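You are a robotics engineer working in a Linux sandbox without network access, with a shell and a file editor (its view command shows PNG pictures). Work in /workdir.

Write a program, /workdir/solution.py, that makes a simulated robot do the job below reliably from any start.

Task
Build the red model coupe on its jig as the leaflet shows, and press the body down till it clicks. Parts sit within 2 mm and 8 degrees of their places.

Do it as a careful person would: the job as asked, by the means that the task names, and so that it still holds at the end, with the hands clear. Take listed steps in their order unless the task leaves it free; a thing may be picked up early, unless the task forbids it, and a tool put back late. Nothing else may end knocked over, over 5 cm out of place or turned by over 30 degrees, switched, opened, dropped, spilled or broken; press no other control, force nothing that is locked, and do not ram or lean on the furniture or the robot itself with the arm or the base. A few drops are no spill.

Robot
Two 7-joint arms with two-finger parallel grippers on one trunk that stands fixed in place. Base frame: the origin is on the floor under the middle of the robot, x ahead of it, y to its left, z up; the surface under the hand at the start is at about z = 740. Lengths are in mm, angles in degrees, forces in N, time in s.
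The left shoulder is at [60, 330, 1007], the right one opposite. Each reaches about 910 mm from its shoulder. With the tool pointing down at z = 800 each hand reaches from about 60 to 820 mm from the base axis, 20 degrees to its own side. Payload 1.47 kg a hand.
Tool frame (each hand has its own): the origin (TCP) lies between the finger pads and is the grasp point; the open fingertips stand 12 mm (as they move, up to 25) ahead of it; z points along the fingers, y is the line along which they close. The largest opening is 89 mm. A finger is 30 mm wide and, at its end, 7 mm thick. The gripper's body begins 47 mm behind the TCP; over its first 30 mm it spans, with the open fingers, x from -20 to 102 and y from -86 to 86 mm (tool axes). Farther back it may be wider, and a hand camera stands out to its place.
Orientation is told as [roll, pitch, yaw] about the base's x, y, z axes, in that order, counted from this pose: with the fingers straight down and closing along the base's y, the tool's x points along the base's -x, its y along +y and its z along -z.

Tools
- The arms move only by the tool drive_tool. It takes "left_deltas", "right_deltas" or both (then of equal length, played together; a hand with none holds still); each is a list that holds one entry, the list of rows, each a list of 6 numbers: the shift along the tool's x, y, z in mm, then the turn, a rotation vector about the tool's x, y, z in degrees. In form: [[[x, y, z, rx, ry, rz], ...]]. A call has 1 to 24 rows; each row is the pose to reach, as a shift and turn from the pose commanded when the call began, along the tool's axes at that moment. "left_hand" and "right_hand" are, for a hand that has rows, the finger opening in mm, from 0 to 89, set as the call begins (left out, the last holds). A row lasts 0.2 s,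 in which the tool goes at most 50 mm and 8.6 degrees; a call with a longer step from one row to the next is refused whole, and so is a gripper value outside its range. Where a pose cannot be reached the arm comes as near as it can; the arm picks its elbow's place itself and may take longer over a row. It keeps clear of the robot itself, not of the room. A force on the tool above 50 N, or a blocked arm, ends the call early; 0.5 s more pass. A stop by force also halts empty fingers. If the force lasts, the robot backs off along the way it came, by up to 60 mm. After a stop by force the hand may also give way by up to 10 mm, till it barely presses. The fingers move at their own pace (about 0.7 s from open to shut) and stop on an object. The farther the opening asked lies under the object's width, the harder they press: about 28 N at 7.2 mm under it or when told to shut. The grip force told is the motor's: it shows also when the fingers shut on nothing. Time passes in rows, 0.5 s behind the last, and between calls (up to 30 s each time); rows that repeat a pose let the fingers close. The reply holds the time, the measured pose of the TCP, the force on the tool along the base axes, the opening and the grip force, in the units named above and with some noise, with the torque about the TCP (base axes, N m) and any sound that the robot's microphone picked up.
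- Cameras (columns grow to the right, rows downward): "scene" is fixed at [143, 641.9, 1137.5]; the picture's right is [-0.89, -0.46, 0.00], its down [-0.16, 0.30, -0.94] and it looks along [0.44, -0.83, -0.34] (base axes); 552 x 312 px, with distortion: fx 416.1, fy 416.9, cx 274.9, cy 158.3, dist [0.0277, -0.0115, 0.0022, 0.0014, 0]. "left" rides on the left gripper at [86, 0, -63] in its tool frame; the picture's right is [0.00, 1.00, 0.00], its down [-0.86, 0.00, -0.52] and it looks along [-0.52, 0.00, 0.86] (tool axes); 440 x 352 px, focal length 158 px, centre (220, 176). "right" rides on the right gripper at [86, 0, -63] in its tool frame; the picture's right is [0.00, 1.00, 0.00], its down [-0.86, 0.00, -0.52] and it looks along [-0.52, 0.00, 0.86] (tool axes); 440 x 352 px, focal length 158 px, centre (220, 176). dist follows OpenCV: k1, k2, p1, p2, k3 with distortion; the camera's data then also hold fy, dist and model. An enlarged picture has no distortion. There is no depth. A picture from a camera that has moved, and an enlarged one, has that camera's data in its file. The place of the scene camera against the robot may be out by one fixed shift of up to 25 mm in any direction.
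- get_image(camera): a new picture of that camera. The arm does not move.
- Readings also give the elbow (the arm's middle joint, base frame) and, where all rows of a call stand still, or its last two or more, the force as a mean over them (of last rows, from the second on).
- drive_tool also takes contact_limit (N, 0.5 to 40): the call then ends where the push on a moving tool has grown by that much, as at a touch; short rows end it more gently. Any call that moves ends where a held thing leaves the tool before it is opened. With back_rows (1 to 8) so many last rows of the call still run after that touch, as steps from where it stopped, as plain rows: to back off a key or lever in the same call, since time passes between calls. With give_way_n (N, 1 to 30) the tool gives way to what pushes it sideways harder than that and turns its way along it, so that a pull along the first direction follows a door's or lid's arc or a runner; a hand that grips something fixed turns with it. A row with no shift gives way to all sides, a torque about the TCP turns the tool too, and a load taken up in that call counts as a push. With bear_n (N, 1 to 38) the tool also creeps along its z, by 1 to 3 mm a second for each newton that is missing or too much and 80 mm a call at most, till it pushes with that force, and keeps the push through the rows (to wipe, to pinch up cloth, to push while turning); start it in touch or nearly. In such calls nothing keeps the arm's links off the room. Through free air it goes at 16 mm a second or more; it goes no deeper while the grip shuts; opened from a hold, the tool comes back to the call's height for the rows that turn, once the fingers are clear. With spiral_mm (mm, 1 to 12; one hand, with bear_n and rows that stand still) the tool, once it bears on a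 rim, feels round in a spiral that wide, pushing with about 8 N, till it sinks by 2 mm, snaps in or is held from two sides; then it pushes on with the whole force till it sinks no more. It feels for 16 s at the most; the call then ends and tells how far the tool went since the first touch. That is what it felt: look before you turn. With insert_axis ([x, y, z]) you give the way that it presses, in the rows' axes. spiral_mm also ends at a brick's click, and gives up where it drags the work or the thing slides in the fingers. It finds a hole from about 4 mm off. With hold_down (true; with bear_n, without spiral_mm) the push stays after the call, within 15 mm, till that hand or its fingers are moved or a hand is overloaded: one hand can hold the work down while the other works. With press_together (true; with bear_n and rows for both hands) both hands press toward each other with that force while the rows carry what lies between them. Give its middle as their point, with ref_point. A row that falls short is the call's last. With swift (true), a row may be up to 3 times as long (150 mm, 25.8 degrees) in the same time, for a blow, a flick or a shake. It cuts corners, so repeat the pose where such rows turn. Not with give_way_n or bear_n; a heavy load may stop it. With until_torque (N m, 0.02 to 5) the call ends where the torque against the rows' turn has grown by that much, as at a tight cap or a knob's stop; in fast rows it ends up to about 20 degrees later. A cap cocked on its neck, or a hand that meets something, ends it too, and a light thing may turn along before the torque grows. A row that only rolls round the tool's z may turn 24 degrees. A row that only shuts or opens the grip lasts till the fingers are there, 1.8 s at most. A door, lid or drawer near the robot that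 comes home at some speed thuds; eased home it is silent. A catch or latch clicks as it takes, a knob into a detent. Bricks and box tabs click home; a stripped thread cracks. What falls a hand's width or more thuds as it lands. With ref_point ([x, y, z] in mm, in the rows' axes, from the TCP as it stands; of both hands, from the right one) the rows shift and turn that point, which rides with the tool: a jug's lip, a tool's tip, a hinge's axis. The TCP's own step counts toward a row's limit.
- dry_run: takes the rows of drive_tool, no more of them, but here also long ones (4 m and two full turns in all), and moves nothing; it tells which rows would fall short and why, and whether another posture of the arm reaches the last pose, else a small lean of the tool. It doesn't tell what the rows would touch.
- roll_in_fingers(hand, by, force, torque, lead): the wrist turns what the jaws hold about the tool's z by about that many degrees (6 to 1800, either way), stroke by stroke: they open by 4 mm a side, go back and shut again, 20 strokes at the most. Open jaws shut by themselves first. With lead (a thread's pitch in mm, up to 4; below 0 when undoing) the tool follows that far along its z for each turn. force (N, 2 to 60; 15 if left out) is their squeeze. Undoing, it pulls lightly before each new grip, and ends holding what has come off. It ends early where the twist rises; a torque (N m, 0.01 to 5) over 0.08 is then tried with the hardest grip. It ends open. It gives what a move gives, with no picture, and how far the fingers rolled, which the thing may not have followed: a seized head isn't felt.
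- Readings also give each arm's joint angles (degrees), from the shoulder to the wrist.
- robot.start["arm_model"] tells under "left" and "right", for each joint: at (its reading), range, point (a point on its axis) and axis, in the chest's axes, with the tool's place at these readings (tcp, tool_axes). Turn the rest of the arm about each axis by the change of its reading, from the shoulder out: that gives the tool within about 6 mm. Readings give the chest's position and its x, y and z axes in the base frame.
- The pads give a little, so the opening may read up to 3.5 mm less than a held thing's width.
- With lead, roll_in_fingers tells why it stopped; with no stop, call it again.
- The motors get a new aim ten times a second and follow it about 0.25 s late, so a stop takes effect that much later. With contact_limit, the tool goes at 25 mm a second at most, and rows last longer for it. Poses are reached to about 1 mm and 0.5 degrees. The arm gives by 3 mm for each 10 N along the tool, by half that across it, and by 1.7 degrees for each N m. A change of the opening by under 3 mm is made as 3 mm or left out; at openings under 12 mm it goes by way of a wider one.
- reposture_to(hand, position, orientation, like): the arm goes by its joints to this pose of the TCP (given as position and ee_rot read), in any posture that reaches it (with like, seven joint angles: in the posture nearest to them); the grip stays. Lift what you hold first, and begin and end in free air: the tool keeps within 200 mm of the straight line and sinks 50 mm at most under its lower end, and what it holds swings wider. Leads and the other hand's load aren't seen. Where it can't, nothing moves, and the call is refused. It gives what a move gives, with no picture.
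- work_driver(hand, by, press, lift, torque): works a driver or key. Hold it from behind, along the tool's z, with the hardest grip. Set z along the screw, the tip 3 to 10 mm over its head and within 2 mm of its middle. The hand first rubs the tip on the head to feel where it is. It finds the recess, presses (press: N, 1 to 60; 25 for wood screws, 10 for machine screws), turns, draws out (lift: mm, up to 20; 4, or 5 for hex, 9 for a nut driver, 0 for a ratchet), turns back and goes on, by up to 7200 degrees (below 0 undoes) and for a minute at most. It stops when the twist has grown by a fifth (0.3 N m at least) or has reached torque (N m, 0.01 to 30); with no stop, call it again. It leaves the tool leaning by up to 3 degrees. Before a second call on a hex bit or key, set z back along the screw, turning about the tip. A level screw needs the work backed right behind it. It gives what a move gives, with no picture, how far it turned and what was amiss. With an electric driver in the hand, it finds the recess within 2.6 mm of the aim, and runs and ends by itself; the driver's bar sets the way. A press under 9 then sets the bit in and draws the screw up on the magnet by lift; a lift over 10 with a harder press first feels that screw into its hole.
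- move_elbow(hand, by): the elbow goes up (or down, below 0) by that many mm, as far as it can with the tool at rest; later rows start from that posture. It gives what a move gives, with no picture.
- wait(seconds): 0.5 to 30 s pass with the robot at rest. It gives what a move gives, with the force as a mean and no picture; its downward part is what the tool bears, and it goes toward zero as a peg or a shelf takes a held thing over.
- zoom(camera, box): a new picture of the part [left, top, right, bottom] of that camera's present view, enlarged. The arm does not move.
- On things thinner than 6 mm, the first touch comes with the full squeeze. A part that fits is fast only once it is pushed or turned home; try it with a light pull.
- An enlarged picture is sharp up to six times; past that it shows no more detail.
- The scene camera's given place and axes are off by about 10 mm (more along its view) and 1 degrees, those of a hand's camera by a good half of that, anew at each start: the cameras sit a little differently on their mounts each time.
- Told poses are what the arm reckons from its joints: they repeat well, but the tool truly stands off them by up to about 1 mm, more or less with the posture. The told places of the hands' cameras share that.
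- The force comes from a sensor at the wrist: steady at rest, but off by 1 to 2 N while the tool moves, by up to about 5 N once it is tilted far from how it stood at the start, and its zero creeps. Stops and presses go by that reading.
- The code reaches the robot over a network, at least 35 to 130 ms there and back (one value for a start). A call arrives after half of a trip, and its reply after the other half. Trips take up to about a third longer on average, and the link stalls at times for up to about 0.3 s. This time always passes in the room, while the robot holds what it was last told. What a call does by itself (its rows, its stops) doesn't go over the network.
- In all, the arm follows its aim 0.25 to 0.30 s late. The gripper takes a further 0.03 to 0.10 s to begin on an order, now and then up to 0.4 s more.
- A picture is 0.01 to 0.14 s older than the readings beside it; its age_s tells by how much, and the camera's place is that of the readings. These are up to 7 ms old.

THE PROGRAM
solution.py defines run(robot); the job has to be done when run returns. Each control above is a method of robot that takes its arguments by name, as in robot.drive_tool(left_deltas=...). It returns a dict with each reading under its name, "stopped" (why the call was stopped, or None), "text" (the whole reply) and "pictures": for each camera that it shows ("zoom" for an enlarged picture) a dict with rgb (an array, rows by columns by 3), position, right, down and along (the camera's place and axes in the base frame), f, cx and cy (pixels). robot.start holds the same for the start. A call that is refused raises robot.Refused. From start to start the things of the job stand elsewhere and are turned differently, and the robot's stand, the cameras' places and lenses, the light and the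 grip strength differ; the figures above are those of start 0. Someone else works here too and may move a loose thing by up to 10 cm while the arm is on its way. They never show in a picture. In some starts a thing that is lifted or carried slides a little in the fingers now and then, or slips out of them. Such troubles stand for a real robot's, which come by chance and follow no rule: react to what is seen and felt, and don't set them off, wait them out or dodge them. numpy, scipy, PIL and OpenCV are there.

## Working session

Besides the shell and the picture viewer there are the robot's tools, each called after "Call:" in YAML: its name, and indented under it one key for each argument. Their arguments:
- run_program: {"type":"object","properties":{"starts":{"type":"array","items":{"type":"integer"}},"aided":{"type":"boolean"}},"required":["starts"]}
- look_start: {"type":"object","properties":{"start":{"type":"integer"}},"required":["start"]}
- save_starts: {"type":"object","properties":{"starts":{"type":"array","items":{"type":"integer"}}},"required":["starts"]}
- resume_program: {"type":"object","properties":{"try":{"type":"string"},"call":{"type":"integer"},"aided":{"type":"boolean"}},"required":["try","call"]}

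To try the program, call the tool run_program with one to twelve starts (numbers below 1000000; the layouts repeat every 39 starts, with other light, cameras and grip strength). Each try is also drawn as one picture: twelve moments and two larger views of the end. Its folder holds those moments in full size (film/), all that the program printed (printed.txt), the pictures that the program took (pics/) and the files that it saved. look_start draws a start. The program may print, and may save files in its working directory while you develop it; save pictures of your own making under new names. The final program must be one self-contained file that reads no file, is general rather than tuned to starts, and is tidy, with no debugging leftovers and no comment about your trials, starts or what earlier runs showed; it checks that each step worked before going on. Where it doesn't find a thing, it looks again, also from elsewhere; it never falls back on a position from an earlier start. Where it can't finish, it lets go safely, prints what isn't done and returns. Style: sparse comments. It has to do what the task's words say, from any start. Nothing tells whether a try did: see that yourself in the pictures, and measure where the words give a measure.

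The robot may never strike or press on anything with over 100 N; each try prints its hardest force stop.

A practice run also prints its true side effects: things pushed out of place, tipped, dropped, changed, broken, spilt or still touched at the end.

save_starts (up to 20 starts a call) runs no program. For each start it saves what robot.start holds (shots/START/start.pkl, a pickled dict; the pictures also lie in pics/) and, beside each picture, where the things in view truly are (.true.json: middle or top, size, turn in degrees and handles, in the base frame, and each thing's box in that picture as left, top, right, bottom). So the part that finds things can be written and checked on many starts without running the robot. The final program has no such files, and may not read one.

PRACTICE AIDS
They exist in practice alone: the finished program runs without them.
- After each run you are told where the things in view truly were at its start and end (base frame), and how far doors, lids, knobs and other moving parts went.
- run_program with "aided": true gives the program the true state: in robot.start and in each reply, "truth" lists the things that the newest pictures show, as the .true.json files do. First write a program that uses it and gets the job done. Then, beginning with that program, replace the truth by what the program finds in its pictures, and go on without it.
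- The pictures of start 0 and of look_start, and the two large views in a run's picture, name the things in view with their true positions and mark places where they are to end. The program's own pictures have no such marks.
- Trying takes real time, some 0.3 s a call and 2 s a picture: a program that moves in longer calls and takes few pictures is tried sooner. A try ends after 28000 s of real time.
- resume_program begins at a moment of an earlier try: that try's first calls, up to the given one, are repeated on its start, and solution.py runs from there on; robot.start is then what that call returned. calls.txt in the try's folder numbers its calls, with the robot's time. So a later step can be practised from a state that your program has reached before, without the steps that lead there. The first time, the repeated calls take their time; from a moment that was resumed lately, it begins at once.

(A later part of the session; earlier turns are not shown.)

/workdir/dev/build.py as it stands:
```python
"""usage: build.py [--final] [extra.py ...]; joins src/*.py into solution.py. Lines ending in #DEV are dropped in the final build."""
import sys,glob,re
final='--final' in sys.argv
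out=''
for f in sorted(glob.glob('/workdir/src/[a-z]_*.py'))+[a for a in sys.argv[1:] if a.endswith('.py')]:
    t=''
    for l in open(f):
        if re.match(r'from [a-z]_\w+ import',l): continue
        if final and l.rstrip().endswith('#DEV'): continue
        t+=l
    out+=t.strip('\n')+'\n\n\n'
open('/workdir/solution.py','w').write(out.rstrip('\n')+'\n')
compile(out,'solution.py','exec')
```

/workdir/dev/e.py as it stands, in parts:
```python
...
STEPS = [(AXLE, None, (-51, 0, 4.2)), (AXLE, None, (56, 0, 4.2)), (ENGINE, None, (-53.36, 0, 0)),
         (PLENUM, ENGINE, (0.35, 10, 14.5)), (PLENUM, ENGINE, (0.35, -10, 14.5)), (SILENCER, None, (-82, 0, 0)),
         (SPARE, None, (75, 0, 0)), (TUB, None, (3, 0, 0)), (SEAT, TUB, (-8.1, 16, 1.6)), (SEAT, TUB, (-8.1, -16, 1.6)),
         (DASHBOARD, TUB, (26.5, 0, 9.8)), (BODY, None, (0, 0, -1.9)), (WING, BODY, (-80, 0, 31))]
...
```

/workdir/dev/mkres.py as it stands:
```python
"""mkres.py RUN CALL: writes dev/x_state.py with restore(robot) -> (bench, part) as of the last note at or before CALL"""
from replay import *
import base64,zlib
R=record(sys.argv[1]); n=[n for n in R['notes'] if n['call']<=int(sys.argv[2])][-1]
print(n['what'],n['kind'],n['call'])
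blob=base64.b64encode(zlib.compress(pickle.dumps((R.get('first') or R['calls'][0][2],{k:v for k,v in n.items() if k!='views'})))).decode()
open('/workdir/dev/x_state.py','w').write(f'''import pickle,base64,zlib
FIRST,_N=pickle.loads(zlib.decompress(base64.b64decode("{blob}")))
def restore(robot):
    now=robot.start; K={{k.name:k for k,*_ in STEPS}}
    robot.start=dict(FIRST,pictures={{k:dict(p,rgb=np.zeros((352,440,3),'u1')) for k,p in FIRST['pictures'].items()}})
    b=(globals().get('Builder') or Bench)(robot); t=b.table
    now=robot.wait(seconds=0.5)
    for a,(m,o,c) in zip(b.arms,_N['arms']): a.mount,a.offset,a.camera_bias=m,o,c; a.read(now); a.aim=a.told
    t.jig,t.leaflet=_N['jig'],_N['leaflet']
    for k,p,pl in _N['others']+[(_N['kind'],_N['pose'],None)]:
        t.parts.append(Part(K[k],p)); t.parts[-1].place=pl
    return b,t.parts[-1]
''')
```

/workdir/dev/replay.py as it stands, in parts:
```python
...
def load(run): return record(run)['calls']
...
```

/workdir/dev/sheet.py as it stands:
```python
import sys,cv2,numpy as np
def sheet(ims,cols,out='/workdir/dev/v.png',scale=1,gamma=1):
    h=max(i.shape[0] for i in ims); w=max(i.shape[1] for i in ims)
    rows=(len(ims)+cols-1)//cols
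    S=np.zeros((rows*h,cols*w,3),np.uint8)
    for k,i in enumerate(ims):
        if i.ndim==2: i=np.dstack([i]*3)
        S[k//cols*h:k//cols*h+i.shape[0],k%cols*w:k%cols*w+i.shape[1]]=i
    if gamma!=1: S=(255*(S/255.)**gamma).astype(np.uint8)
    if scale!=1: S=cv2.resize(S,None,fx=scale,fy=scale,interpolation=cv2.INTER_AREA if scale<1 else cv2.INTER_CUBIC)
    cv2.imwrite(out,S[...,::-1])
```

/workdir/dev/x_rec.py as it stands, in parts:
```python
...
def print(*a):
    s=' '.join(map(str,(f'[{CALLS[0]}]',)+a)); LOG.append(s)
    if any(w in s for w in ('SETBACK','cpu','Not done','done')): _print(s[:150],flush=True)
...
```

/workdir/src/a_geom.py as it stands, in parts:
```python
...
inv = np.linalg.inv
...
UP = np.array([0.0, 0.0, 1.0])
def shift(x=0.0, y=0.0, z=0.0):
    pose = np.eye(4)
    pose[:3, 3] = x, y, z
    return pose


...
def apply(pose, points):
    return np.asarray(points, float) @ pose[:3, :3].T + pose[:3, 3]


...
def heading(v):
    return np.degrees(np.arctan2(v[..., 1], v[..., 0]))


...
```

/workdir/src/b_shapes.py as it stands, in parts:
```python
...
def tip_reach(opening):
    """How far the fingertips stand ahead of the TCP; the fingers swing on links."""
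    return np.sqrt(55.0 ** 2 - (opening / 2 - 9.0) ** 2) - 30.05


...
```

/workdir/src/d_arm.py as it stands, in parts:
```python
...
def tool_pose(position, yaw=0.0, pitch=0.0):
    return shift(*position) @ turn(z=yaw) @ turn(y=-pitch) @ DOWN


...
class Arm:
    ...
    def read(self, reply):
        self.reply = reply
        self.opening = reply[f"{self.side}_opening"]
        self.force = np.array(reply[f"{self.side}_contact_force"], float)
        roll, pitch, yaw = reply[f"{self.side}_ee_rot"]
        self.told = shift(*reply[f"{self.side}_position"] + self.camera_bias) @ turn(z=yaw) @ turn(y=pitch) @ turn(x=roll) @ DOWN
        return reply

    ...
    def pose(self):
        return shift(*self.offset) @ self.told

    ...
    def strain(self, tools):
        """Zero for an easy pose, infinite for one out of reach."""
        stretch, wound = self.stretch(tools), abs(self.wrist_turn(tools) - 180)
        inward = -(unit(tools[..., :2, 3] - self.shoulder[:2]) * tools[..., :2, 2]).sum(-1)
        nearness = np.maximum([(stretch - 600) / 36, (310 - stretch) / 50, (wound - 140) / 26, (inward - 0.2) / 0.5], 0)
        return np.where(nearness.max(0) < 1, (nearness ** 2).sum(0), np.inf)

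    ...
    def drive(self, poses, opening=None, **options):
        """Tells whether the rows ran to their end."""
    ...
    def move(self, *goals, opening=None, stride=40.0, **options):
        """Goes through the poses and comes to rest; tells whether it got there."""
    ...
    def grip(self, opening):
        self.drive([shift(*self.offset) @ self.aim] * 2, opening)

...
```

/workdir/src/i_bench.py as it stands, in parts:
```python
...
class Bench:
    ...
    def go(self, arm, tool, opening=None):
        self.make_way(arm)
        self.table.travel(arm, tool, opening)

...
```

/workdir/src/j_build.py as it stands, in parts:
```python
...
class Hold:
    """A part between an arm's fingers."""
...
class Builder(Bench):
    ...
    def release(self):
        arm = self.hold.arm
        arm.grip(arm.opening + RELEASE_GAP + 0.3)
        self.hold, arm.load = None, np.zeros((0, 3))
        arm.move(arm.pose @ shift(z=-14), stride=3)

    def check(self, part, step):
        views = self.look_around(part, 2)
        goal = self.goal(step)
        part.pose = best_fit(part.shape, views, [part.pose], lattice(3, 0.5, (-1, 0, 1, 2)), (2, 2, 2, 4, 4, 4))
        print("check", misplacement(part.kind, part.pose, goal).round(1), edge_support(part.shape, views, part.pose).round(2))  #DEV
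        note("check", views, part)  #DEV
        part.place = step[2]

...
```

```bash
cd /workdir; tail -n +4 runs/013_start0/log.txt | cut -c1-260 | head -30; echo; tail -n +4 runs/013_start3/log.txt | cut -c1-200
```

```text
[83] survey [('body', [691.0, -94.0, 771.0]), ('tub', [694.0, -397.0, 758.0]), ('dashboard', [560.0, -352.0, 756.0]), ('spare wheel', [550.0, -209.0, 755.0]), ('seat', [465.0, -113.0, 754.0]), ('seat', [490.0, -45.0, 764.0]), ('engine', [678.0, 172.0, 758.0]),
[92] examine wheel set [194 200  36 -98] 0.63 [577.3  79.1 761.6] 2
[92]   pick left cost 0.4 own 0.4 direct 0.0 w77 lean 2 roll 0
[95] pre [ 0.1 -0.1  0. ] 0.6
[98] grip 76.8 77.0 [-0.2  0.1  0.7] [-0.1  0.2  0.6]
[102] hand [ 0.1 -0.1 -0.1] [-0.1 -1.1 -0.4] 0.66
[104] sight [ 0.1 -0.   0.  -0. ] 0.6
[105]    said None ['left hand out of reach, approached as far as the arm can: row 12 (row 12: joint 7 at its end (1 is at the shoulder); short by 0.0 mm and 7.0 degrees)'] [ 0.2 -0.1  0.7]
[105] mouth 0.0 17.7 [-0.6  0.1 26.5  0.  -1.1 83.5]
[106]    said None ['left hand out of reach, approached as far as the arm can: row 1 (row 1: joint 7 at its end (1 is at the shoulder); short by 1.0 mm and 3.0 degrees)'] [ 0.1 -0.1  0.6]
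[106] down [-0.4 -0.  26.7 -0.1 -1.  83.4] [ 0.1 -0.1  0.6]
[108] hand [ 0.  -0.  -0.1] [ 0.  -0.8  0.2] 0.64
[108] miss [-0.3 -0.4 26.7  0.5 -1.6 83.1]
[109]    said None ['left hand out of reach, approached as far as the arm can: row 1 (row 1: joint 7 at its end (1 is at the shoulder); short by 0.0 mm and 7.0 degrees)'] [0.3 0.  0.3]
[111] hand [ 0. -0. -0.] [-0.1 -0.8 -0.1] 0.64
[113] sight [ 0.2  0.3  0.  -0.1] 0.66
[114]    said None ['left hand out of reach, approached as far as the arm can: row 1 (row 1: joint 7 at its end (1 is at the shoulder); short by 0.0 mm and 7.0 degrees)'] [0.2 0.  0.5]
[114] mouth 0.0 17.7 [-0.4 -0.5 26.9  1.1 -2.3 83.4]
[115]    said None ['left hand out of reach, approached as far as the arm can: row 1 (row 1: joint 7 at its end (1 is at the shoulder); short by 1.0 mm and 3.0 degrees)'] [ 0.1 -0.1  0.4]
[115] down [-0.4 -0.5 26.9  1.1 -2.3 83.4] [ 0.1 -0.1  0.4]
[117] hand [ 0. -0. -0.] [-0.1 -0.4 -0.1] 0.64
[117] miss [-0.3 -0.9 26.7  1.6 -2.5 83.4]
[118]    said None ['left hand out of reach, approached as far as the arm can: row 1 (row 1: joint 7 at its end (1 is at the shoulder); short by 0.0 mm and 7.0 degrees)'] [ 0.2 -0.1  0.4]
[120] hand [ 0. -0. -0.] [-0.1 -0.4 -0.1] 0.63
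[122] sight [ 0.2  0.3  0.  -0.1] 0.66
[123]    said None ['left hand out of reach, approached as far as the arm can: row 1 (row 1: joint 7 at its end (1 is at the shoulder); short by 0.0 mm and 7.0 degrees)'] [ 0.  -0.1  0.4]
[123] mouth 0.0 17.7 [-0.4 -0.6 27.   2.  -2.7 83.6]
[124]    said None ['left hand out of reach, approached as far as the arm can: row 1 (row 1: joint 7 at its end (1 is at the shoulder); short by 1.0 mm and 3.0 degrees)'] [ 0.1 -0.2  0.2]
[124] down [-0.4 -0.6 27.   2.  -2.7 83.6] [ 0.1 -0.2  0.2]
[126] hand [ 0. -0. -0.] [-0.1 -0.3 -0.1] 0.64

[82] survey [('body', [692.0, -95.0, 770.0]), ('tub', [721.0, -409.0, 756.0]), ('dashboard', [542.0, -415.0, 751.0]), ('spare wheel', [705.0, -323.0, 753.0]), ('seat', [498.0, -285.0, 765.0]), ('seat'
[91] examine wheel set [ 201  203   49 -107] 0.63 [629.3 330.  752.4] 10
[91]   pick left cost 0.0 own 0.3 direct 0.0 w77 lean 0 roll 0
[94] pre [-0.  -0.2 -0. ] 0.62
[97] grip 76.9 77.0 [ 0.3 -0.1 -0.1] [0.2 0.  0.2]
[100] hand [0.  0.3 0.1] [0.6 0.5 0.9] 0.61
[102] sight [ 0.2  0.1  0.  -0.1] 0.57
[103] mouth 0.0 17.7 [-0.3 -0.1 18.7 -0.  -0.3 -0. ]
[104] down [ 0.2  0.2  0.4 -0.   0.2 -0.1] [-1.   0.9  2.9]
[106] hand [ 0. -0. -0.] [ 0.1  0.4 -0. ] 0.66
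[106] miss [ 0.6  0.3  0.6  0.  -0.1 -0.1]
[116] check [-0.4  0.9  0.2  0.1  0.1  0.2] 0.68
[116] ===== wheel set
[125] examine wheel set [ 164  167  -22  -94 -103] 0.59 [474.5  17.6 757.8] 15
[125]   pick right cost 0.3 own 0.4 direct -0.2 w77 lean 9 roll 0
[130] pre [ 0.1  0.8 -0. ] 0.71
[133] grip 76.9 77.0 [ 0.5 -0.3  0.4] [-1.1 -1.8  2.6]
[137] hand [ 0.5 -0.5  2.2] [ -1.6 -19.3  -1.4] 0.55
[139] sight [-0.6  0.5  0.   0.2] 0.61
[140] mouth 0.0 17.7 [ 0.1  0.3 19.4  0.2  0.1  0.2]
[141]    said stopped in row 22 (right hand): the force on the tool changed by as much as was asked; the commanded pose now lies on the row's line, as far along as the tool got ["stopped in row 22 (ri
[141] down [-0.4  0.6  2.3  0.2  0.1  0.2] [-0.1 -1.2  0.9]
[142] hand [-0.   0.1  1.1] [ 1.  -0.2 -0.1] 0.66
[142] miss [-0.4  0.5  1.2 -0.8 -0.2  0.2]
[151] check [-0.1  1.7 -0.3  0.3 -0.1 -0. ] 0.59
[151] ===== engine
[161] examine engine [ 229  188  189  228 -247 -242 -184 -163 -192 -228 -157 -188  -16  -70] 0.58 [735.5 237.2 749.7] 1
[161]   pick left cost 0.5 own 0.5 direct 0.0 w38 lean 1 roll 0
[163] pre [-0.2 -0.   0. ] 0.58
[166] grip 36.8 37.6 [ 0.6  0.2 -0.2] [0.2 0.3 0.1]
[170] hand [-0.3  0.4  0.7] [  0.9 -12.2   0.7] 0.42
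[172] sight [ 0.4  0.5  0.  -0.1] 0.57
[173] mouth 0.5 7.0 [-0.4  0.2 11.8  0.  -0.1 -0.2]
[174]    said stopped in row 4 (left hand): the force on the tool changed by as much as was asked; the commanded pose now lies on the row's line, as far along as the tool got ["stopped in row 4 (left 
[174] down [-0.4  0.1 11.8  0.1 -0.1 -0.2] [-0.3  0.6  0.1]
[176] hand [0.4 0.1 4. ] [-0.6 11.4 -0.7] 0.67
[176] miss [ 0.1  1.2  7.9 11.4 -0.7  0.6]
[178] hand [-0.  0. -0.] [-0.2  0.  -0.1] 0.68
[180] sight [ 0.6  0.4  0.  -0.1] 0.54
[181] mouth 0.0 7.0 [-0.  -0.1  8.6 -0.4  0.   0. ]
[182] down [ 0.   0.7  0.4 -0.3  0.1  0. ] [0.  0.8 1.5]
[184] hand [-0.1 -0.   0. ] [-0.1  0.3  0.1] 0.69
[184] miss [ 0.1  0.4  0.6 -0.   0.  -0.1]
[193] check [0.1 1.2 0.5 0.  0.8 0.1] 0.66
[193] ===== plenum
[204] examine plenum [ 370  370  -27 -120 -116  -23   28  121  -45] 0.73 [687.   36.8 753.7] 0
[204]   pick left cost 1.0 own 0.9 direct 0.0 w30 lean 0 roll 0
[207] pre [ 0.1 -0.4  0. ] 0.78
[210] grip 30.0 30.1 [-0.1  0.2  0. ] [0.3 0.5 0. ]
[214] hand [-0.   0.2 -0.6] [ 0.  -1.   0.1] 0.74
[215] sight [ 0.3 -0.1  0.  -0. ] 0.56
[216] mouth 0.0 5.5 [ 0.6 -0.6  7.3 -0.1 -0.2  0.1]
[217] down [ 0.5  0.7  1.1 -0.  -0.3  0.1] [-0.3  0.7  3. ]
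[219] hand [-0.   0.2  0.1] [0.1 0.5 0.1] 0.71
[219] miss [ 1.   0.6  1.2  0.4 -0.2 -0.1]
[228] check [-0.4 -0.1  0.2 -0.5 -0.9  0.1] 0.8
[228] ===== plenum
[238] examine plenum [ 270  268    8 -146 -144  -40   17   76   77] 0.61 [670.1  79.1 753.7] 0
[238]   pick left cost 0.9 own 0.9 direct 0.0 w30 lean 0 roll 0
[240] pre [-0.  -0.4  0. ] 0.77
[243] grip 30.0 30.1 [-0.   0.1  0.3] [ 0.4  0.4 -0.2]
[247] hand [-0.  -0.  -0.5] [ 0.1 -0.6 -0.1] 0.73
[248] sight [ 0.  -0.6 -0.  -0.2] 0.6
[249] mouth 0.0 5.7 [-0.8 -0.1  7.6 -0.1  0.2  0.1]
[250] down [ 0.3  0.7  0.8  0.  -0.   0.1] [-0.2  0.6  3. ]
[252] hand [-0.  0. -0.] [-0.1 -0.6 -0. ] 0.74
[252] miss [ 0.5  0.6  1.2 -0.7 -0.1  0.2]
[262] check [-0.6 -0.6 -0.1 -0.4 -0.8 -0.2] 0.76
[262] ===== silencer
[273] examine silencer [ 219  185  185  219  103  101 -118 -114   59   60 -108 -134  177  194] 0.69 [620.4  28.  755.2] 0
[273]   pick left cost 0.8 own 0.8 direct 0.0 w42 lean 0 roll 0
[277] pre [0.1 0.1 0. ] 0.68
[280] grip 42.0 42.1 [-0.1  0.1 -0.5] [ 0.4  0.5 -0.1]
[285] hand [ 0.1 -0.  -0.1] [ 0.1 -1.5  0.2] 0.71
[287] sight [ 0.8  0.   0.  -0.1] 0.54
[288] mouth 0.0 6.6 [-0.5 -0.4  8.4  0.1  0.2 -0.3]
[289] down [-0.3  0.   0.6  0.1  0.  -0.3] [-0.2  1.   2.8]
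[290] hand [ 0.1  0.  -0.1] [ 0.1 -0.3  0.2] 0.76
[290] miss [-0.3  0.   0.8 -0.1 -0.3 -0.4]
[298] check [ 0.2  0.7  1.   0.  -1.  -0.1] 0.68
[298] ===== spare wheel
[308] examine spare wheel [205 204 -17 -20 130] 0.81 [ 704.9 -323.   753.1] 1
[308]   pick right cost 0.6 own 1.1 direct -0.2 w22 lean 1 roll 0
[311] pre [0.2 0.  0. ] 0.87
[314] grip 21.6 22.0 [ 0.3 -0.4  0.1] [-0.1 -1.  -0.9]
[317] hand [ 0.   0.  -0.2] [ 0.4 -0.8  0.1] 0.77
[319] sight [-0.1  0.1 -0.   0.1] 0.58
[320] mouth 0.0 8.6 [-0.3  0.1 10.4 -0.1  0.1  0.3]
[321] down [ 0.2  0.1  0.5 -0.   0.1  0.2] [-0.2 -0.7  1.6]
[322] hand [ 0. -0. -0.] [ 0.1 -0.1  0.1] 0.71
[322] miss [ 0.   0.1  0.6 -0.2 -0.1  0.1]
[330] check [ 0.2  0.2  0.3 -0.9  0.4 -0.1] 0.71
[330] ===== tub
[339] examine tub [ 668  667  667 -218 -197 -190 -178 -154 -182 -210 -183  308  276] 0.7 [ 720.9 -408.2  756. ] 9
[339]   pick right cost 0.0 own 0.5 direct -0.1 w64 lean 9 roll 0
[343] pre [ 0.1 -0.2 -0. ] 0.76
[346] grip 64.9 64.5 [-0.1  0.   0.4] [ 0.7 -1.5 -1.1]
[349] hand [-0.   0.   0.2] [-0.1  0.1 -0.3] 0.74
[351] sight [ 0.1  0.6 -0.  -0.1] 0.42
[352] mouth 0.0 5.0 [ 0.1  0.1  7.  -0.   0.1  0.1]
[353] down [-0.1  0.5  0.6  0.1  0.1  0.1] [ 0.5 -1.1 -0.4]
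[354] hand [-0. -0. -0.] [-0. -0.  0.] 0.71
[354] miss [-0.2  0.3  0.5 -0.   0.2  0.1]
[362] check [-0.1  0.9  0.  -0.2 -0.2  0.1] 0.73
[362] ===== seat
[373] examine seat [ 194  194  192  -40  -15 -141 -123 -114  -93 -120 -124  -49  -52] 0.59 [485.5 -71.1 764.7] 0
[373]   pick right cost 1.3 own 1.4 direct -0.1 w13 lean 0 roll 0
[376] pre [0.  0.1 0. ] 0.56
[379] grip 13.7 12.7 [-0.4  0.1  0.3] [ 0.4 -1.1 -0.5]
[384] hand [-0.   0.1 -0.1] [-0.7  0.2  0.1] 0.55
[385] sight [-0.  -0.1  0.  -0.1] 0.74
[386] mouth 0.0 0.0 [-0.2 -0.2  1.8  0.   0.2 -0.3]
[387] down [-0.6 -0.2 -0.2  0.   0.2 -0.3] [ 0.6 -0.8 -0.2]
[388] hand [-0.7 -0.1 -0.4] [ 0.1 -3.2 -0.1] 0.55
[388] miss [ 0.  -0.2  0.3 -0.1 -3.  -0.1]
[397] check [-0.2 -0.1  0.7 -0.4 -1.6 -0.3] 0.59
[397] ===== seat
[405] examine seat [ 138  137  138  -29  -46  -74  -70  -98 -100  -42 -102  -22  -39] 0.55 [ 498.1 -284.8  764.8] 0
[405]   pick right cost 1.0 own 1.4 direct -0.1 w13 lean 0 roll 0
[408] pre [-0.1  0.2 -0. ] 0.63
[411] grip 13.7 12.7 [ 0.2 -0.6 -0.3] [ 0.7 -0.6 -0.6]
[414] hand [-0.   0.2 -0.7] [ 0.3 -0.1 -0.4] 0.52
[415] sight [-0.1 -0.1  0.   0. ] 0.74
[416] mouth 0.0 0.0 [ 0.3  0.5  1.7 -0.2  0.2  0.2]
[417] down [ 0.1  0.4  0.5 -0.2  0.2  0.2] [-0.5 -0.9  1.9]
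[419] hand [-0.  -0.4 -0.3] [ 0.1 -1.2  0.8] 0.59
[419] miss [-0.2  0.2  1.1 -0.3 -1.2 -0.6]
[428] check [ 0.6 -0.3 -0.  -0.1 -0.9  0.3] 0.58
[428] ===== dashboard
[436] examine dashboard [ 196   29  187  -13  -16 -102 -108  -44 -107 -116 -115  -92  154] 0.65 [ 541.9 -414.6  751.1] 10
[436]   pick right cost 0.9 own 1.1 direct 0.1 w58 lean 10 roll 0
[439] pre [ 0.2  0.1 -0. ] 0.76
[442] grip 58.0 58.0 [0.  0.  0.3] [ 0.7 -1.2  0. ]
[445] hand [-0.  -0.1 -0. ] [-0.1 -0.1 -0.3] 0.74
[446] sight [ 0.2 -0.1  0.   0.1] 0.73
[447] mouth 0.0 5.2 [-0.2 -0.3  6.4 -0.2  0.1  0.2]
[448] down [-1.   0.3  0.3 -0.  -0.2  0.2] [0.9 1.1 1.3]
[450] hand [ 0.  -0.3  0. ] [0.1 0.1 0.1] 0.66
[450] miss [-0.8  0.9  0.2  0.  -0.1  0.1]
[459] check [-0.4  0.1  0.2  0.2 -0.1 -0. ] 0.66
[459] ===== body
[469] examine body [ 439  439  439  -90 -126 -178 -187 -138 -125 -138 -180  -52  -98] 0.61 [692.  -95.  769.3] 0
[469]   pick right cost 0.1 own 0.3 direct -0.1 w80 lean 0 roll 0
[471] pre [0.1 0.1 0. ] 0.63
[474] grip 78.8 79.6 [-0.3 -0.4  0.4] [-1.4 -1.8  2.8]
[478] hand [ 0.   0.  -0.1] [-0.1  0.2 -0.1] 0.61
[480] sight [ 0. -0.  0.  0.] 0.0
[481] mouth 0.0 35.5 [-0.2  0.1 37.3  0.1  0.3  0. ]
[483]    said stopped in row 16 (right hand): the force on the tool changed by as much as was asked; the commanded pose now lies on the row's line, as far along as the tool got ["stopped in row 16 (ri
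[483] down [ 0.3  0.4  1.4 -0.   0.4  0. ] [ 0.4 -1.4  0.1]
[484] hand [ 0.  -0.2 -0.2] [-0.1 -0.5  0.2] 0.62
[484] miss [ 0.1  0.3  1.7  0.  -0.3 -0.1]
[485]     [ 0.3  0.3  1.4  0.1 -0.2 -0.1] [1.4 0.1 1.9] 78.8
[486]     [ 0.2  0.4  1.4  0.1 -0.2 -0.1] [ 1.7 -0.4  3.8] 78.8
[487]     [-0.1  0.6  1.3  0.1 -0.1 -0.1] [ 2.3 -1.2  5.7] 78.8
[488]     [-0.2  0.7  1.4  0.2  0.  -0.1] [ 1.8 -0.4  6.4] 78.8
[489]     [-0.6  1.   1.3  0.2  0.  -0.1] [ 2.4 -1.2  8.1] 78.8
[490]     [-0.7  1.1  1.3  0.2  0.1 -0.1] [ 2.8 -2.  10. ] 78.8
[491]     [-0.8  1.2  1.2  0.2  0.1 -0.1] [ 3.6 -3.2 11.7] 78.8
[492]     [-0.9  1.4  1.   0.3  0.2 -0. ] [ 3.  -4.5 13.4] 78.8
[493]     [-0.9  1.5  1.   0.3  0.2 -0. ] [ 2.9 -4.5 13.2] 78.8
[494]     [-0.9  1.4  0.1  0.4  0.3 -0. ] [ 4.  -4.8 14.1] 78.8
[495]     [-0.9  1.5 -0.1  0.5  0.3 -0. ] [ 3.  -4.4 14.2] 78.8
[496]     [-1.1  1.5 -1.3  0.5  0.3  0.1] [ 3.  -4.  13.4] 78.8
[497]     [-1.4  1.6 -2.7  0.4  0.3  0.1] [ 3.3 -4.  14.2] 78.8
[498]     [-1.4  1.5 -2.7  0.4  0.3 -0. ] [ 3.  -4.2 14.5] 78.8
[499]     [-1.5  1.6 -2.9  0.3  0.3  0.1] [ 3.4 -4.7 15.8] 78.8
[500]     [-1.4  1.6 -3.5  0.2  0.2  0.1] [ 3.6 -4.9 17.5] 78.8
[501]     [-1.4  1.6 -3.7 -0.   0.2  0.1] [ 4.  -5.8 19.5] 78.8
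[502]     [-1.5  1.5 -4.  -0.1  0.2  0.1] [ 4.4 -6.5 20.9] 78.8
[503]     [-1.5  1.5 -4.  -0.1  0.2  0.1] [ 4.3 -6.4 21.2] 78.8
[504]     [-1.5  1.4 -4.4 -0.3  0.1  0.1] [ 4.6 -7.  22.8] 78.8
[505]     [-1.5  1.4 -4.6 -0.3  0.1  0.1] [ 4.9 -7.9 24.7] 78.8
[506]     [-1.5  1.3 -4.7 -0.4  0.1  0.1] [ 5.4 -9.2 26.7] 79.2
[507]     [-1.6  1.4 -5.  -0.3  0.   0.1] [ 5.4 -9.9 28.1] 79.2
[508]     [-1.6  1.4 -5.  -0.3  0.   0.2] [ 5.6 -9.8 28.1] 79.2
[509]     [-1.7  0.9 -6.1 -0.6  0.   0.2] [  5.9 -10.3  28.9] 80.0
[519] check [-0.9  0.9  1.7 -0.2 -0.2 -0.9] 0.63
[519] ===== wing
[529] examine wing [ 230   81  230   95  -71  -69  -94 -115  -97 -120 -122 -118  -84  -62] 0.74 [ 620.  -359.8  755.3] 0
[529]   pick right cost 0.1 own 0.5 direct -0.0 w68 lean 0 roll 0
[533] pre [0.1 0.3 0. ] 0.78
[536] grip 68.5 68.16 [-0.5  0.   0.7] [ 0.3 -0.9  2.2]
[539] hand [-0.   0.   0.3] [ 0.  -0.2 -0. ] 0.75
[540] sight [-0.3  0.1 -0.   0. ] 0.57
[541] mouth 0.0 5.2 [ 0.6 -0.2  6.2 -0.2 -0.2 -0. ]
[542] down [ 0.1  0.5  0.3 -0.1 -0.2 -0. ] [ 0.5 -1.2  2. ]
[544] hand [-0. -0.  0.] [ 0.  -0.2  0.1] 0.73
[544] miss [-0.1  0.5  0.1 -0.2 -0.4 -0. ]
[552] check [ 0.   0.6  0.3  0.1 -0.4 -0. ] 0.71
[553] cpu 113
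```

View /workdir/runs/013_start3/film.png

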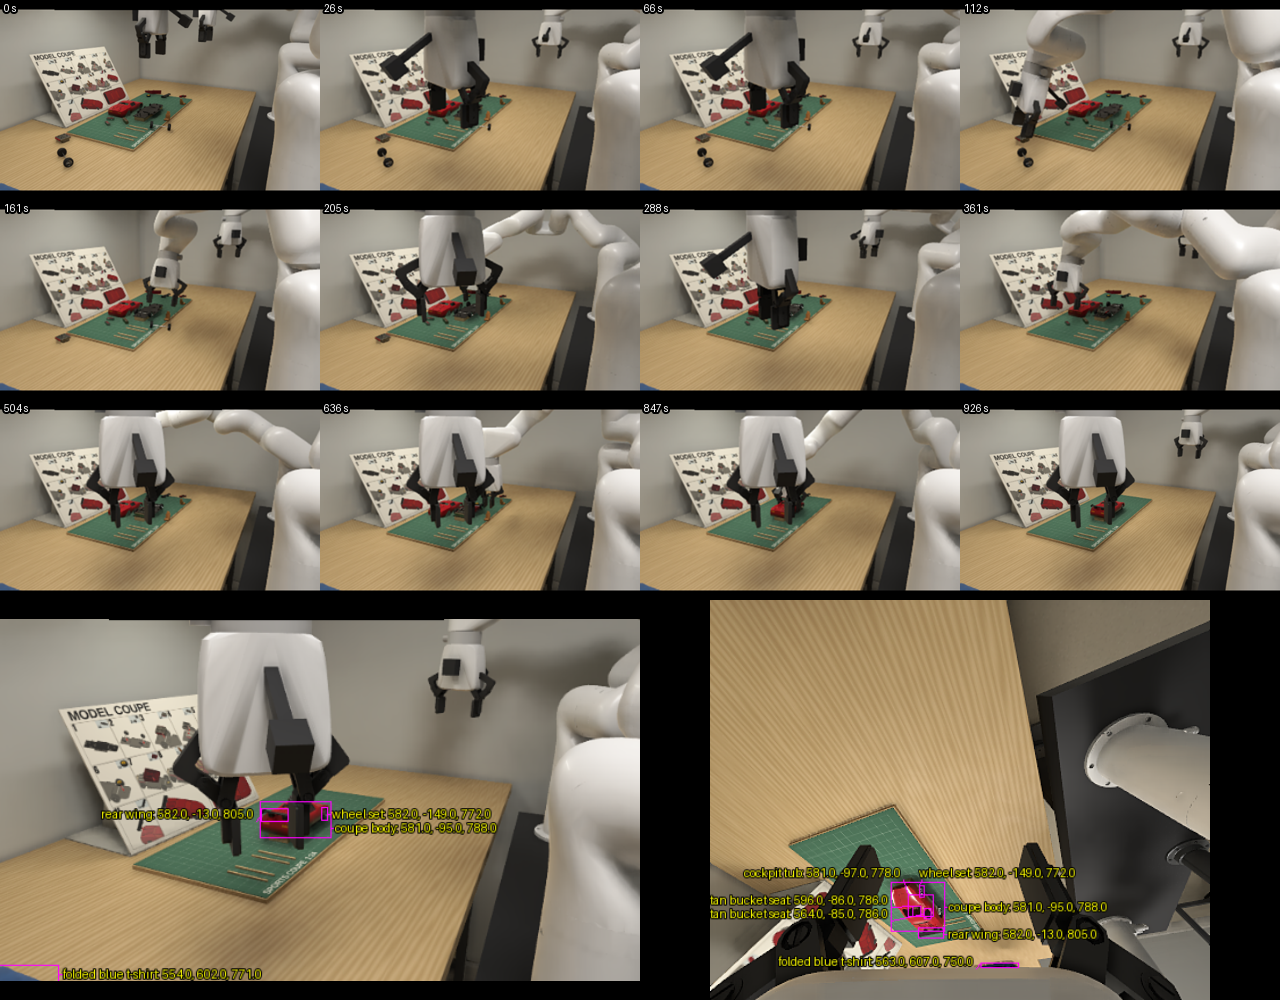

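```bash
cd /workdir && python3 dev/mkres.py 013_start3 484 && cat > dev/x_t.py <<'E'
def run(robot):
    b,part=restore(robot); arm=b.arms[0]; goal=b.table.jig@shift(z=-1.9)
    b.hold=Hold(arm,part,inv(arm.pose)@part.pose,79.6); b.release()
    roof=apply(part.pose,[0,0,40.6])
    tools=np.array([tool_pose(roof+UP*tip_reach(0),heading(part.pose[:3,1])+w) for w in (0,180)]); tool=tools[arm.strain(tools).argmin()]
    b.go(arm,shift(z=25)@tool); arm.grip(0); arm.move(shift(z=3)@tool,stride=5); f0=arm.force
    for i in range(30):
        f=arm.force-f0
        arm.drive([shift(*arm.offset)@shift(*.3*f[:2],-1.5)@arm.aim]*2); f=arm.force-f0
        print((arm.pose-tool)[:3,3].round(1),(shift(*arm.offset)@arm.aim-tool)[:3,3].round(1),f.round(1),[k for k in arm.reply if not k.startswith(('left','right','chest'))][3:])
        if f[2]>40: break
    arm.move(shift(z=10)@tool,stride=4)
    b.check(part,STEPS[11])
E
python3 dev/build.py dev/x_state.py dev/x_t.py dev/x_rec.py; python3 dev/notes.py 013_start3 hand,pre wheel,eng,seat,body 128-490
```

```text
hand body 484
17
```

Call:
resume_program:
  try: "013_start3"
  call: 484

```text
start 3: the program ran to its end; ended at 873 s after 37 calls; force stops 0; side effects: none; picture: runs/014_start3/film.png
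truly, at the start (base frame, mm): wheel set middle [629.0, 330.0, 753.0], turned 61.0 degrees; wheel set middle [474.0, 18.0, 759.0], turned 116.0 degrees; engine block middle [734.0, 238.0, 750.0], turned -13.0 degrees; intake plenum middle [670.0, 79.0, 754.0], turned 149.0 degrees; intake plenum middle [687.0, 37.0, 754.0], turned -161.0 degrees; rear silencer middle [621.0, 29.0, 756.0], turned 51.0 degrees; spare wheel middle [705.0, -323.0, 754.0], turned 10.0 degrees; cockpit tub middle [721.0, -408.0, 757.0], turned -28.0 degrees; tan bucket seat middle [498.0, -285.0, 766.0], turned -107.0 degrees; tan bucket seat middle [485.0, -71.0, 766.0], turned 94.0 degrees; cockpit dashboard middle [542.0, -415.0, 753.0], turned -9.0 degrees; rear wing middle [620.0, -360.0, 756.0], turned 171.0 degrees; coupe body middle [692.0, -95.0, 770.0], turned -90.0 degrees; black floor pan middle [580.0, -95.0, 769.0], turned -90.0 degrees; coupe project board middle [620.0, -95.0, 753.0], turned -90.0 degrees
truly, at the end (base frame, mm): wheel set middle [580.0, -43.0, 772.0], turned 90.0 degrees; wheel set middle [581.0, -150.0, 772.0], turned 90.0 degrees; engine block middle [580.0, -40.0, 778.0], turned -90.0 degrees; intake plenum middle [570.0, -41.0, 787.0], turned -90.0 degrees; intake plenum middle [590.0, -41.0, 787.0], turned -90.0 degrees; rear silencer middle [580.0, -12.0, 774.0], turned -90.0 degrees; spare wheel middle [580.0, -169.0, 772.0], turned 12.0 degrees; cockpit tub middle [580.0, -97.0, 778.0], turned -90.0 degrees; tan bucket seat middle [564.0, -86.0, 786.0], turned -90.0 degrees; tan bucket seat middle [596.0, -86.0, 786.0], turned -90.0 degrees; cockpit dashboard middle [580.0, -119.0, 785.0], turned -90.0 degrees; rear wing middle [620.0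, -360.0, 756.0], turned 171.0 degrees; coupe body middle [580.0, -95.0, 786.0], turned -90.0 degrees; black floor pan middle [580.0, -95.0, 769.0], turned -90.0 degrees; coupe project board middle [620.0, -95.0, 753.0], turned -90.0 degrees; folded blue t-shirt middle [554.0, 602.0, 771.0], turned -89.0 degrees
[37] cpu 1
```

```bash
cd /workdir && cut -c1-200 runs/014_start3/log.txt
```

```text
[7] [0.3 0.4 1.7] [0.1 0.2 1.5] [ 0.1 -0.4  0.1] ['pictures']
[8] [-0.   0.   0.2] [0.1 0.  0. ] [0.7 0.5 1.8] ['pictures']
[9] [0.1 0.1 0.1] [ 0.3  0.2 -1.3] [-0.4  0.1  4.2] ['pictures']
[10] [0.7 0.4 0.1] [ 0.2  0.2 -2.4] [-0.8 -0.2  5.7] ['pictures']
[11] [ 0.8  0.7 -0. ] [ 0.1  0.2 -3.4] [-1.8  0.   8.9] ['pictures']
[12] [ 0.9  0.8 -0. ] [-0.3  0.3 -4.3] [-2.6 -0.3 10.7] ['pictures']
[13] [ 0.8  0.8 -0.1] [-0.8  0.3 -5.1] [-2.7 -0.4 13. ] ['pictures']
[14] [ 0.7  0.8 -0.1] [-1.4  0.3 -5.8] [-1.7 -0.1 13.8] ['pictures']
[15] [0.5 1.  0.1] [-1.6  0.3 -6.4] [-2.4 -1.4 16.9] ['pictures']
[16] [ 0.4  1.  -0. ] [-2.   0.1 -6.9] [-2.2 -0.4 17.8] ['pictures']
[17] [ 0.3  1.1 -0. ] [-2.3  0.1 -7.4] [-1.1 -1.  20.2] ['pictures']
[18] [ 0.3  1.  -0. ] [-2.2 -0.1 -7.8] [-2.1 -0.6 21.8] ['pictures']
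[19] [ 0.3  1.  -0. ] [-2.5 -0.1 -8.1] [-1.5 -0.1 22.9] ['pictures']
[20] [ 0.3  1.1 -0.1] [-2.5  0.  -8.4] [-2.4 -1.4 26. ] ['pictures']
[21] [ 0.2  1.2 -0.2] [-2.8 -0.2 -8.7] [-1.5 -1.  27. ] ['pictures']
[22]    said None ['heard: snap'] [-2.3 -2.1 28.4]
[22] [-0.2  0.9 -1.1] [-2.9 -0.3 -9.1] [-2.2 -0.6 29. ] ['heard', 'pictures']
[23] [-0.3  0.9 -1.1] [-3.2 -0.3 -9.4] [-1.3 -1.1 29.8] ['pictures']
[24] [-0.3  0.8 -1.2] [-3.1 -0.5 -9.7] [-1.9 -0.2 32.7] ['pictures']
[25] [-0.4  0.9 -1.2] [ -3.3  -0.3 -10. ] [-1.8 -1.1 33.8] ['pictures']
[26] [-0.4  0.9 -1.2] [ -3.4  -0.5 -10.2] [-1.7 -1.1 36.4] ['pictures']
[27] [-0.4  1.  -1.2] [ -3.5  -0.6 -10.4] [-3.  -0.4 38. ] ['pictures']
[28] [-0.5  1.  -1.3] [ -3.9  -0.5 -10.6] [-2.6 -1.2 40.5] ['pictures']
[30]   travel fell short [-4.3  3.   9.9 -0.5 -0.9  0.1] None [38.5, 36.0, -22.5, 82.5, 14.1, 65.4, 13.9]
[37] check [-0.4 -0.5  0.5 -0.2 -0.3 -0.1] 0.61
[37] cpu 1
```

View /workdir/dev/v.png

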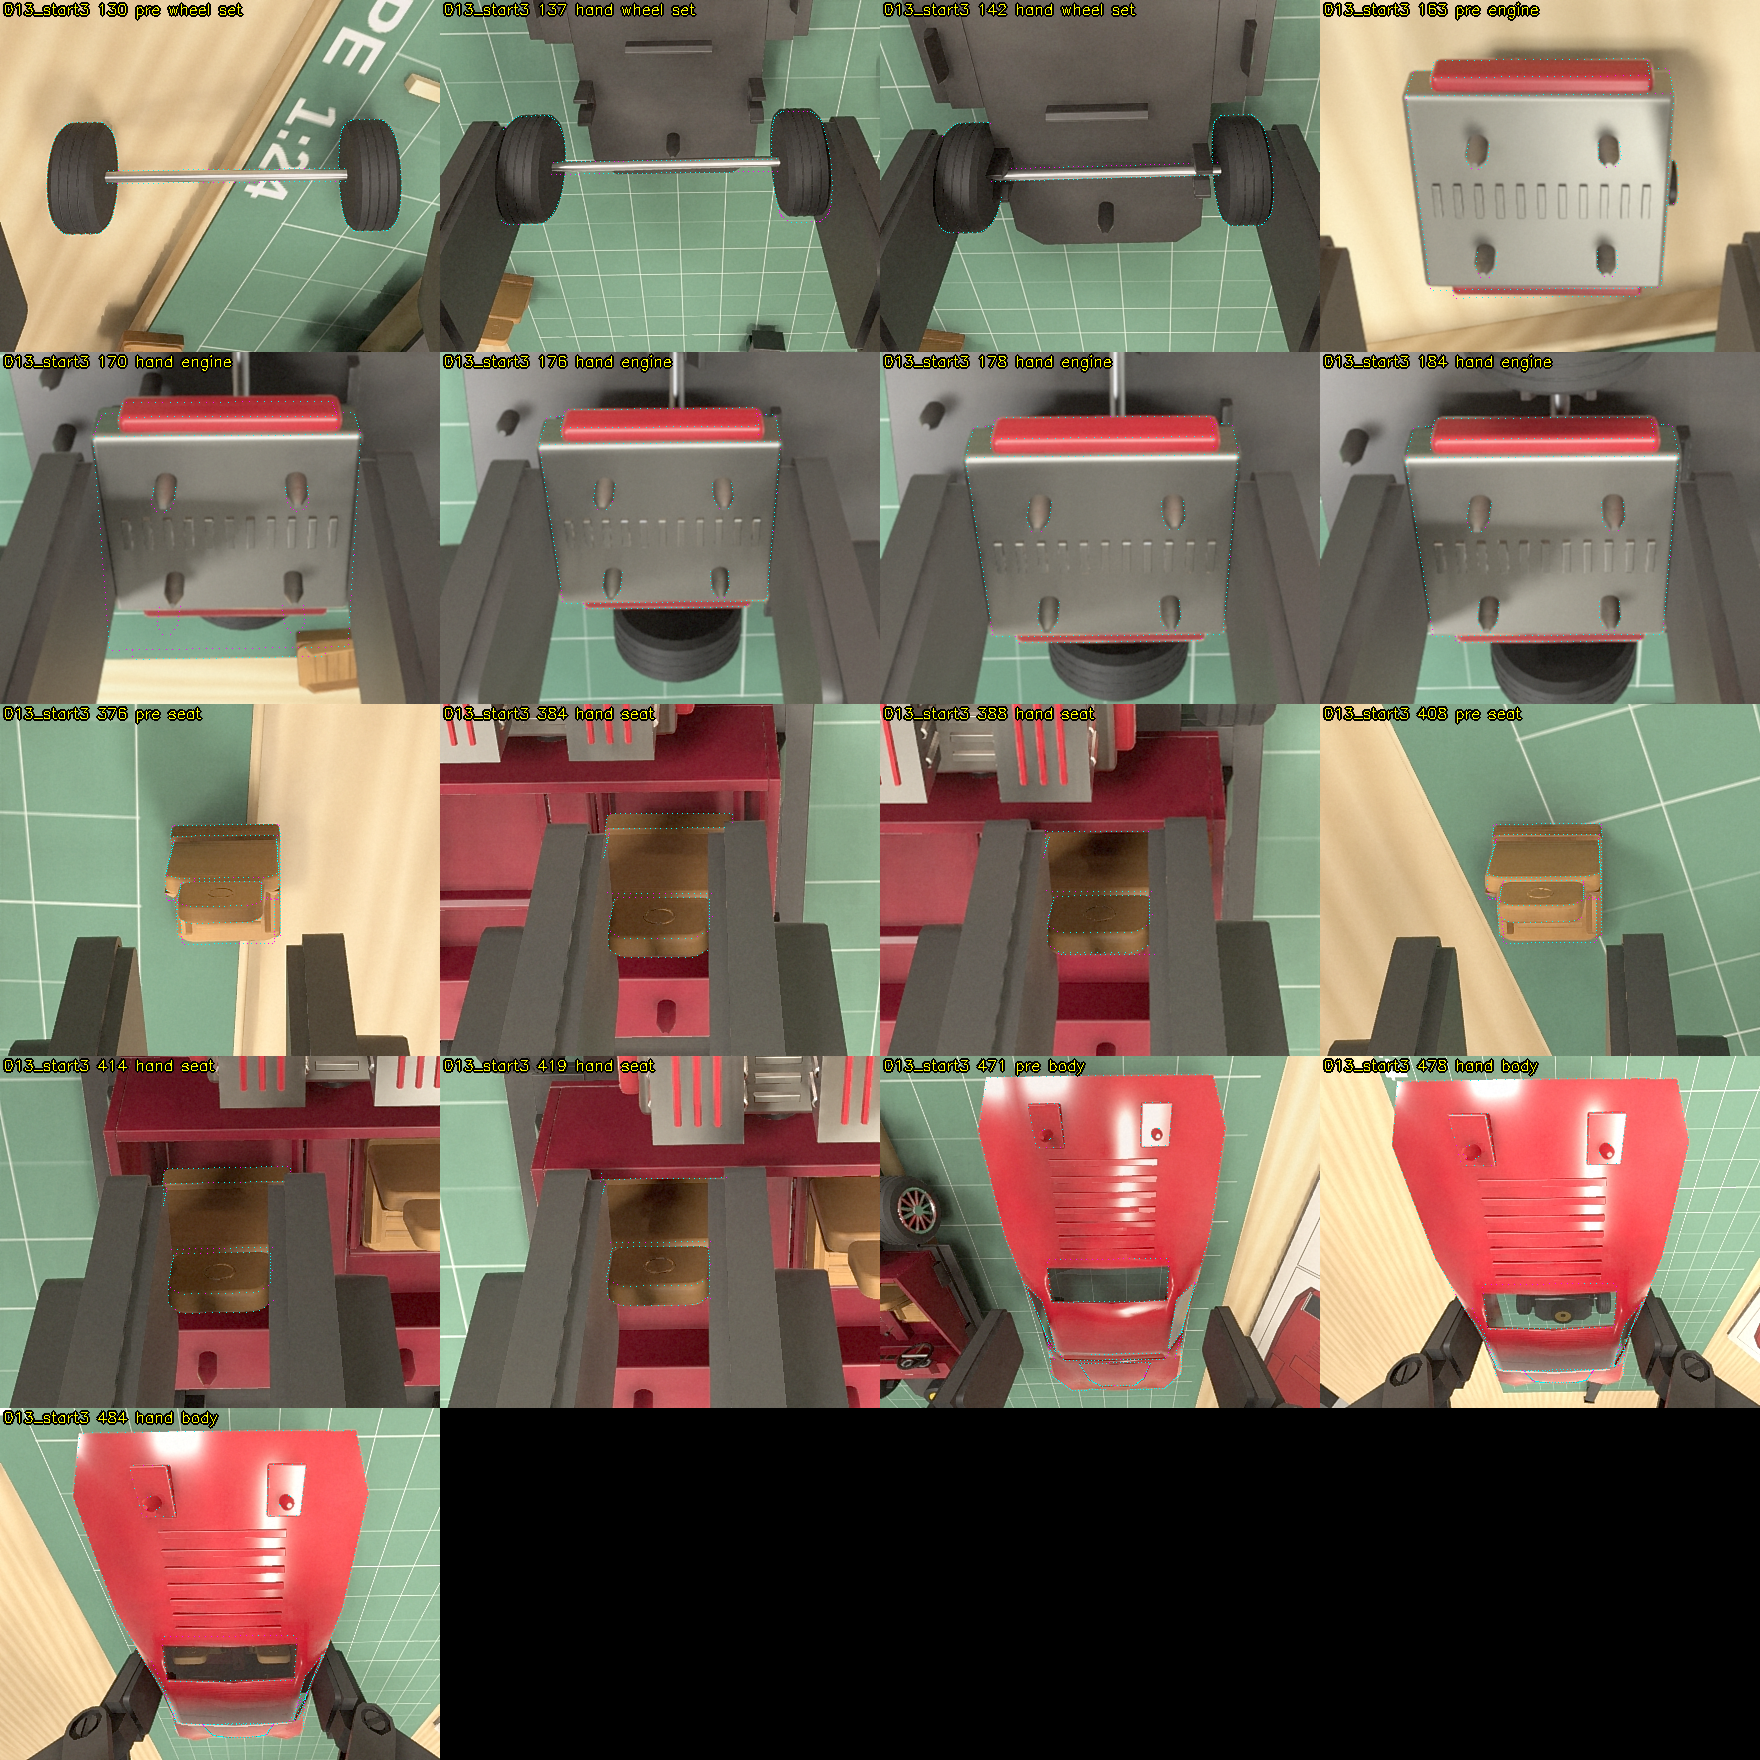

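```bash
cd /workdir && cat shots/*/pics/*.true.json | python3 -c "
import sys,re,collections
print(collections.Counter(re.findall(r'\"name\": \"([^\"]*)\"',sys.stdin.read())))"
cd dev; python3 - <<'E'
from replay import *
L=load('013_start3')
z=[i for i,c in enumerate(L) if c[0]=='zoom']; print(len(z),'retakes',sum(L[i][1]==L[i-1][1] for i in z))
print([c[2]['heard'] for c in load('014_start3') if 'heard' in c[2]])
ims=[cv2.imread(f'/workdir/shots/{s}/pics/000_scene.png')[...,::-1] for s in range(20)]
sheet(ims,5,scale=.68)
E
```

```text
Counter({'wheel set': 120, 'tan bucket seat': 120, 'intake plenum': 117, 'engine block': 60, 'rear silencer': 60, 'spare wheel': 60, 'cockpit tub': 60, 'cockpit dashboard': 60, 'rear wing': 60, 'coupe body': 60, 'black floor pan': 60, 'coupe project board': 60, 'coupe leaflet': 3})
264 retakes 76
['snap']
```

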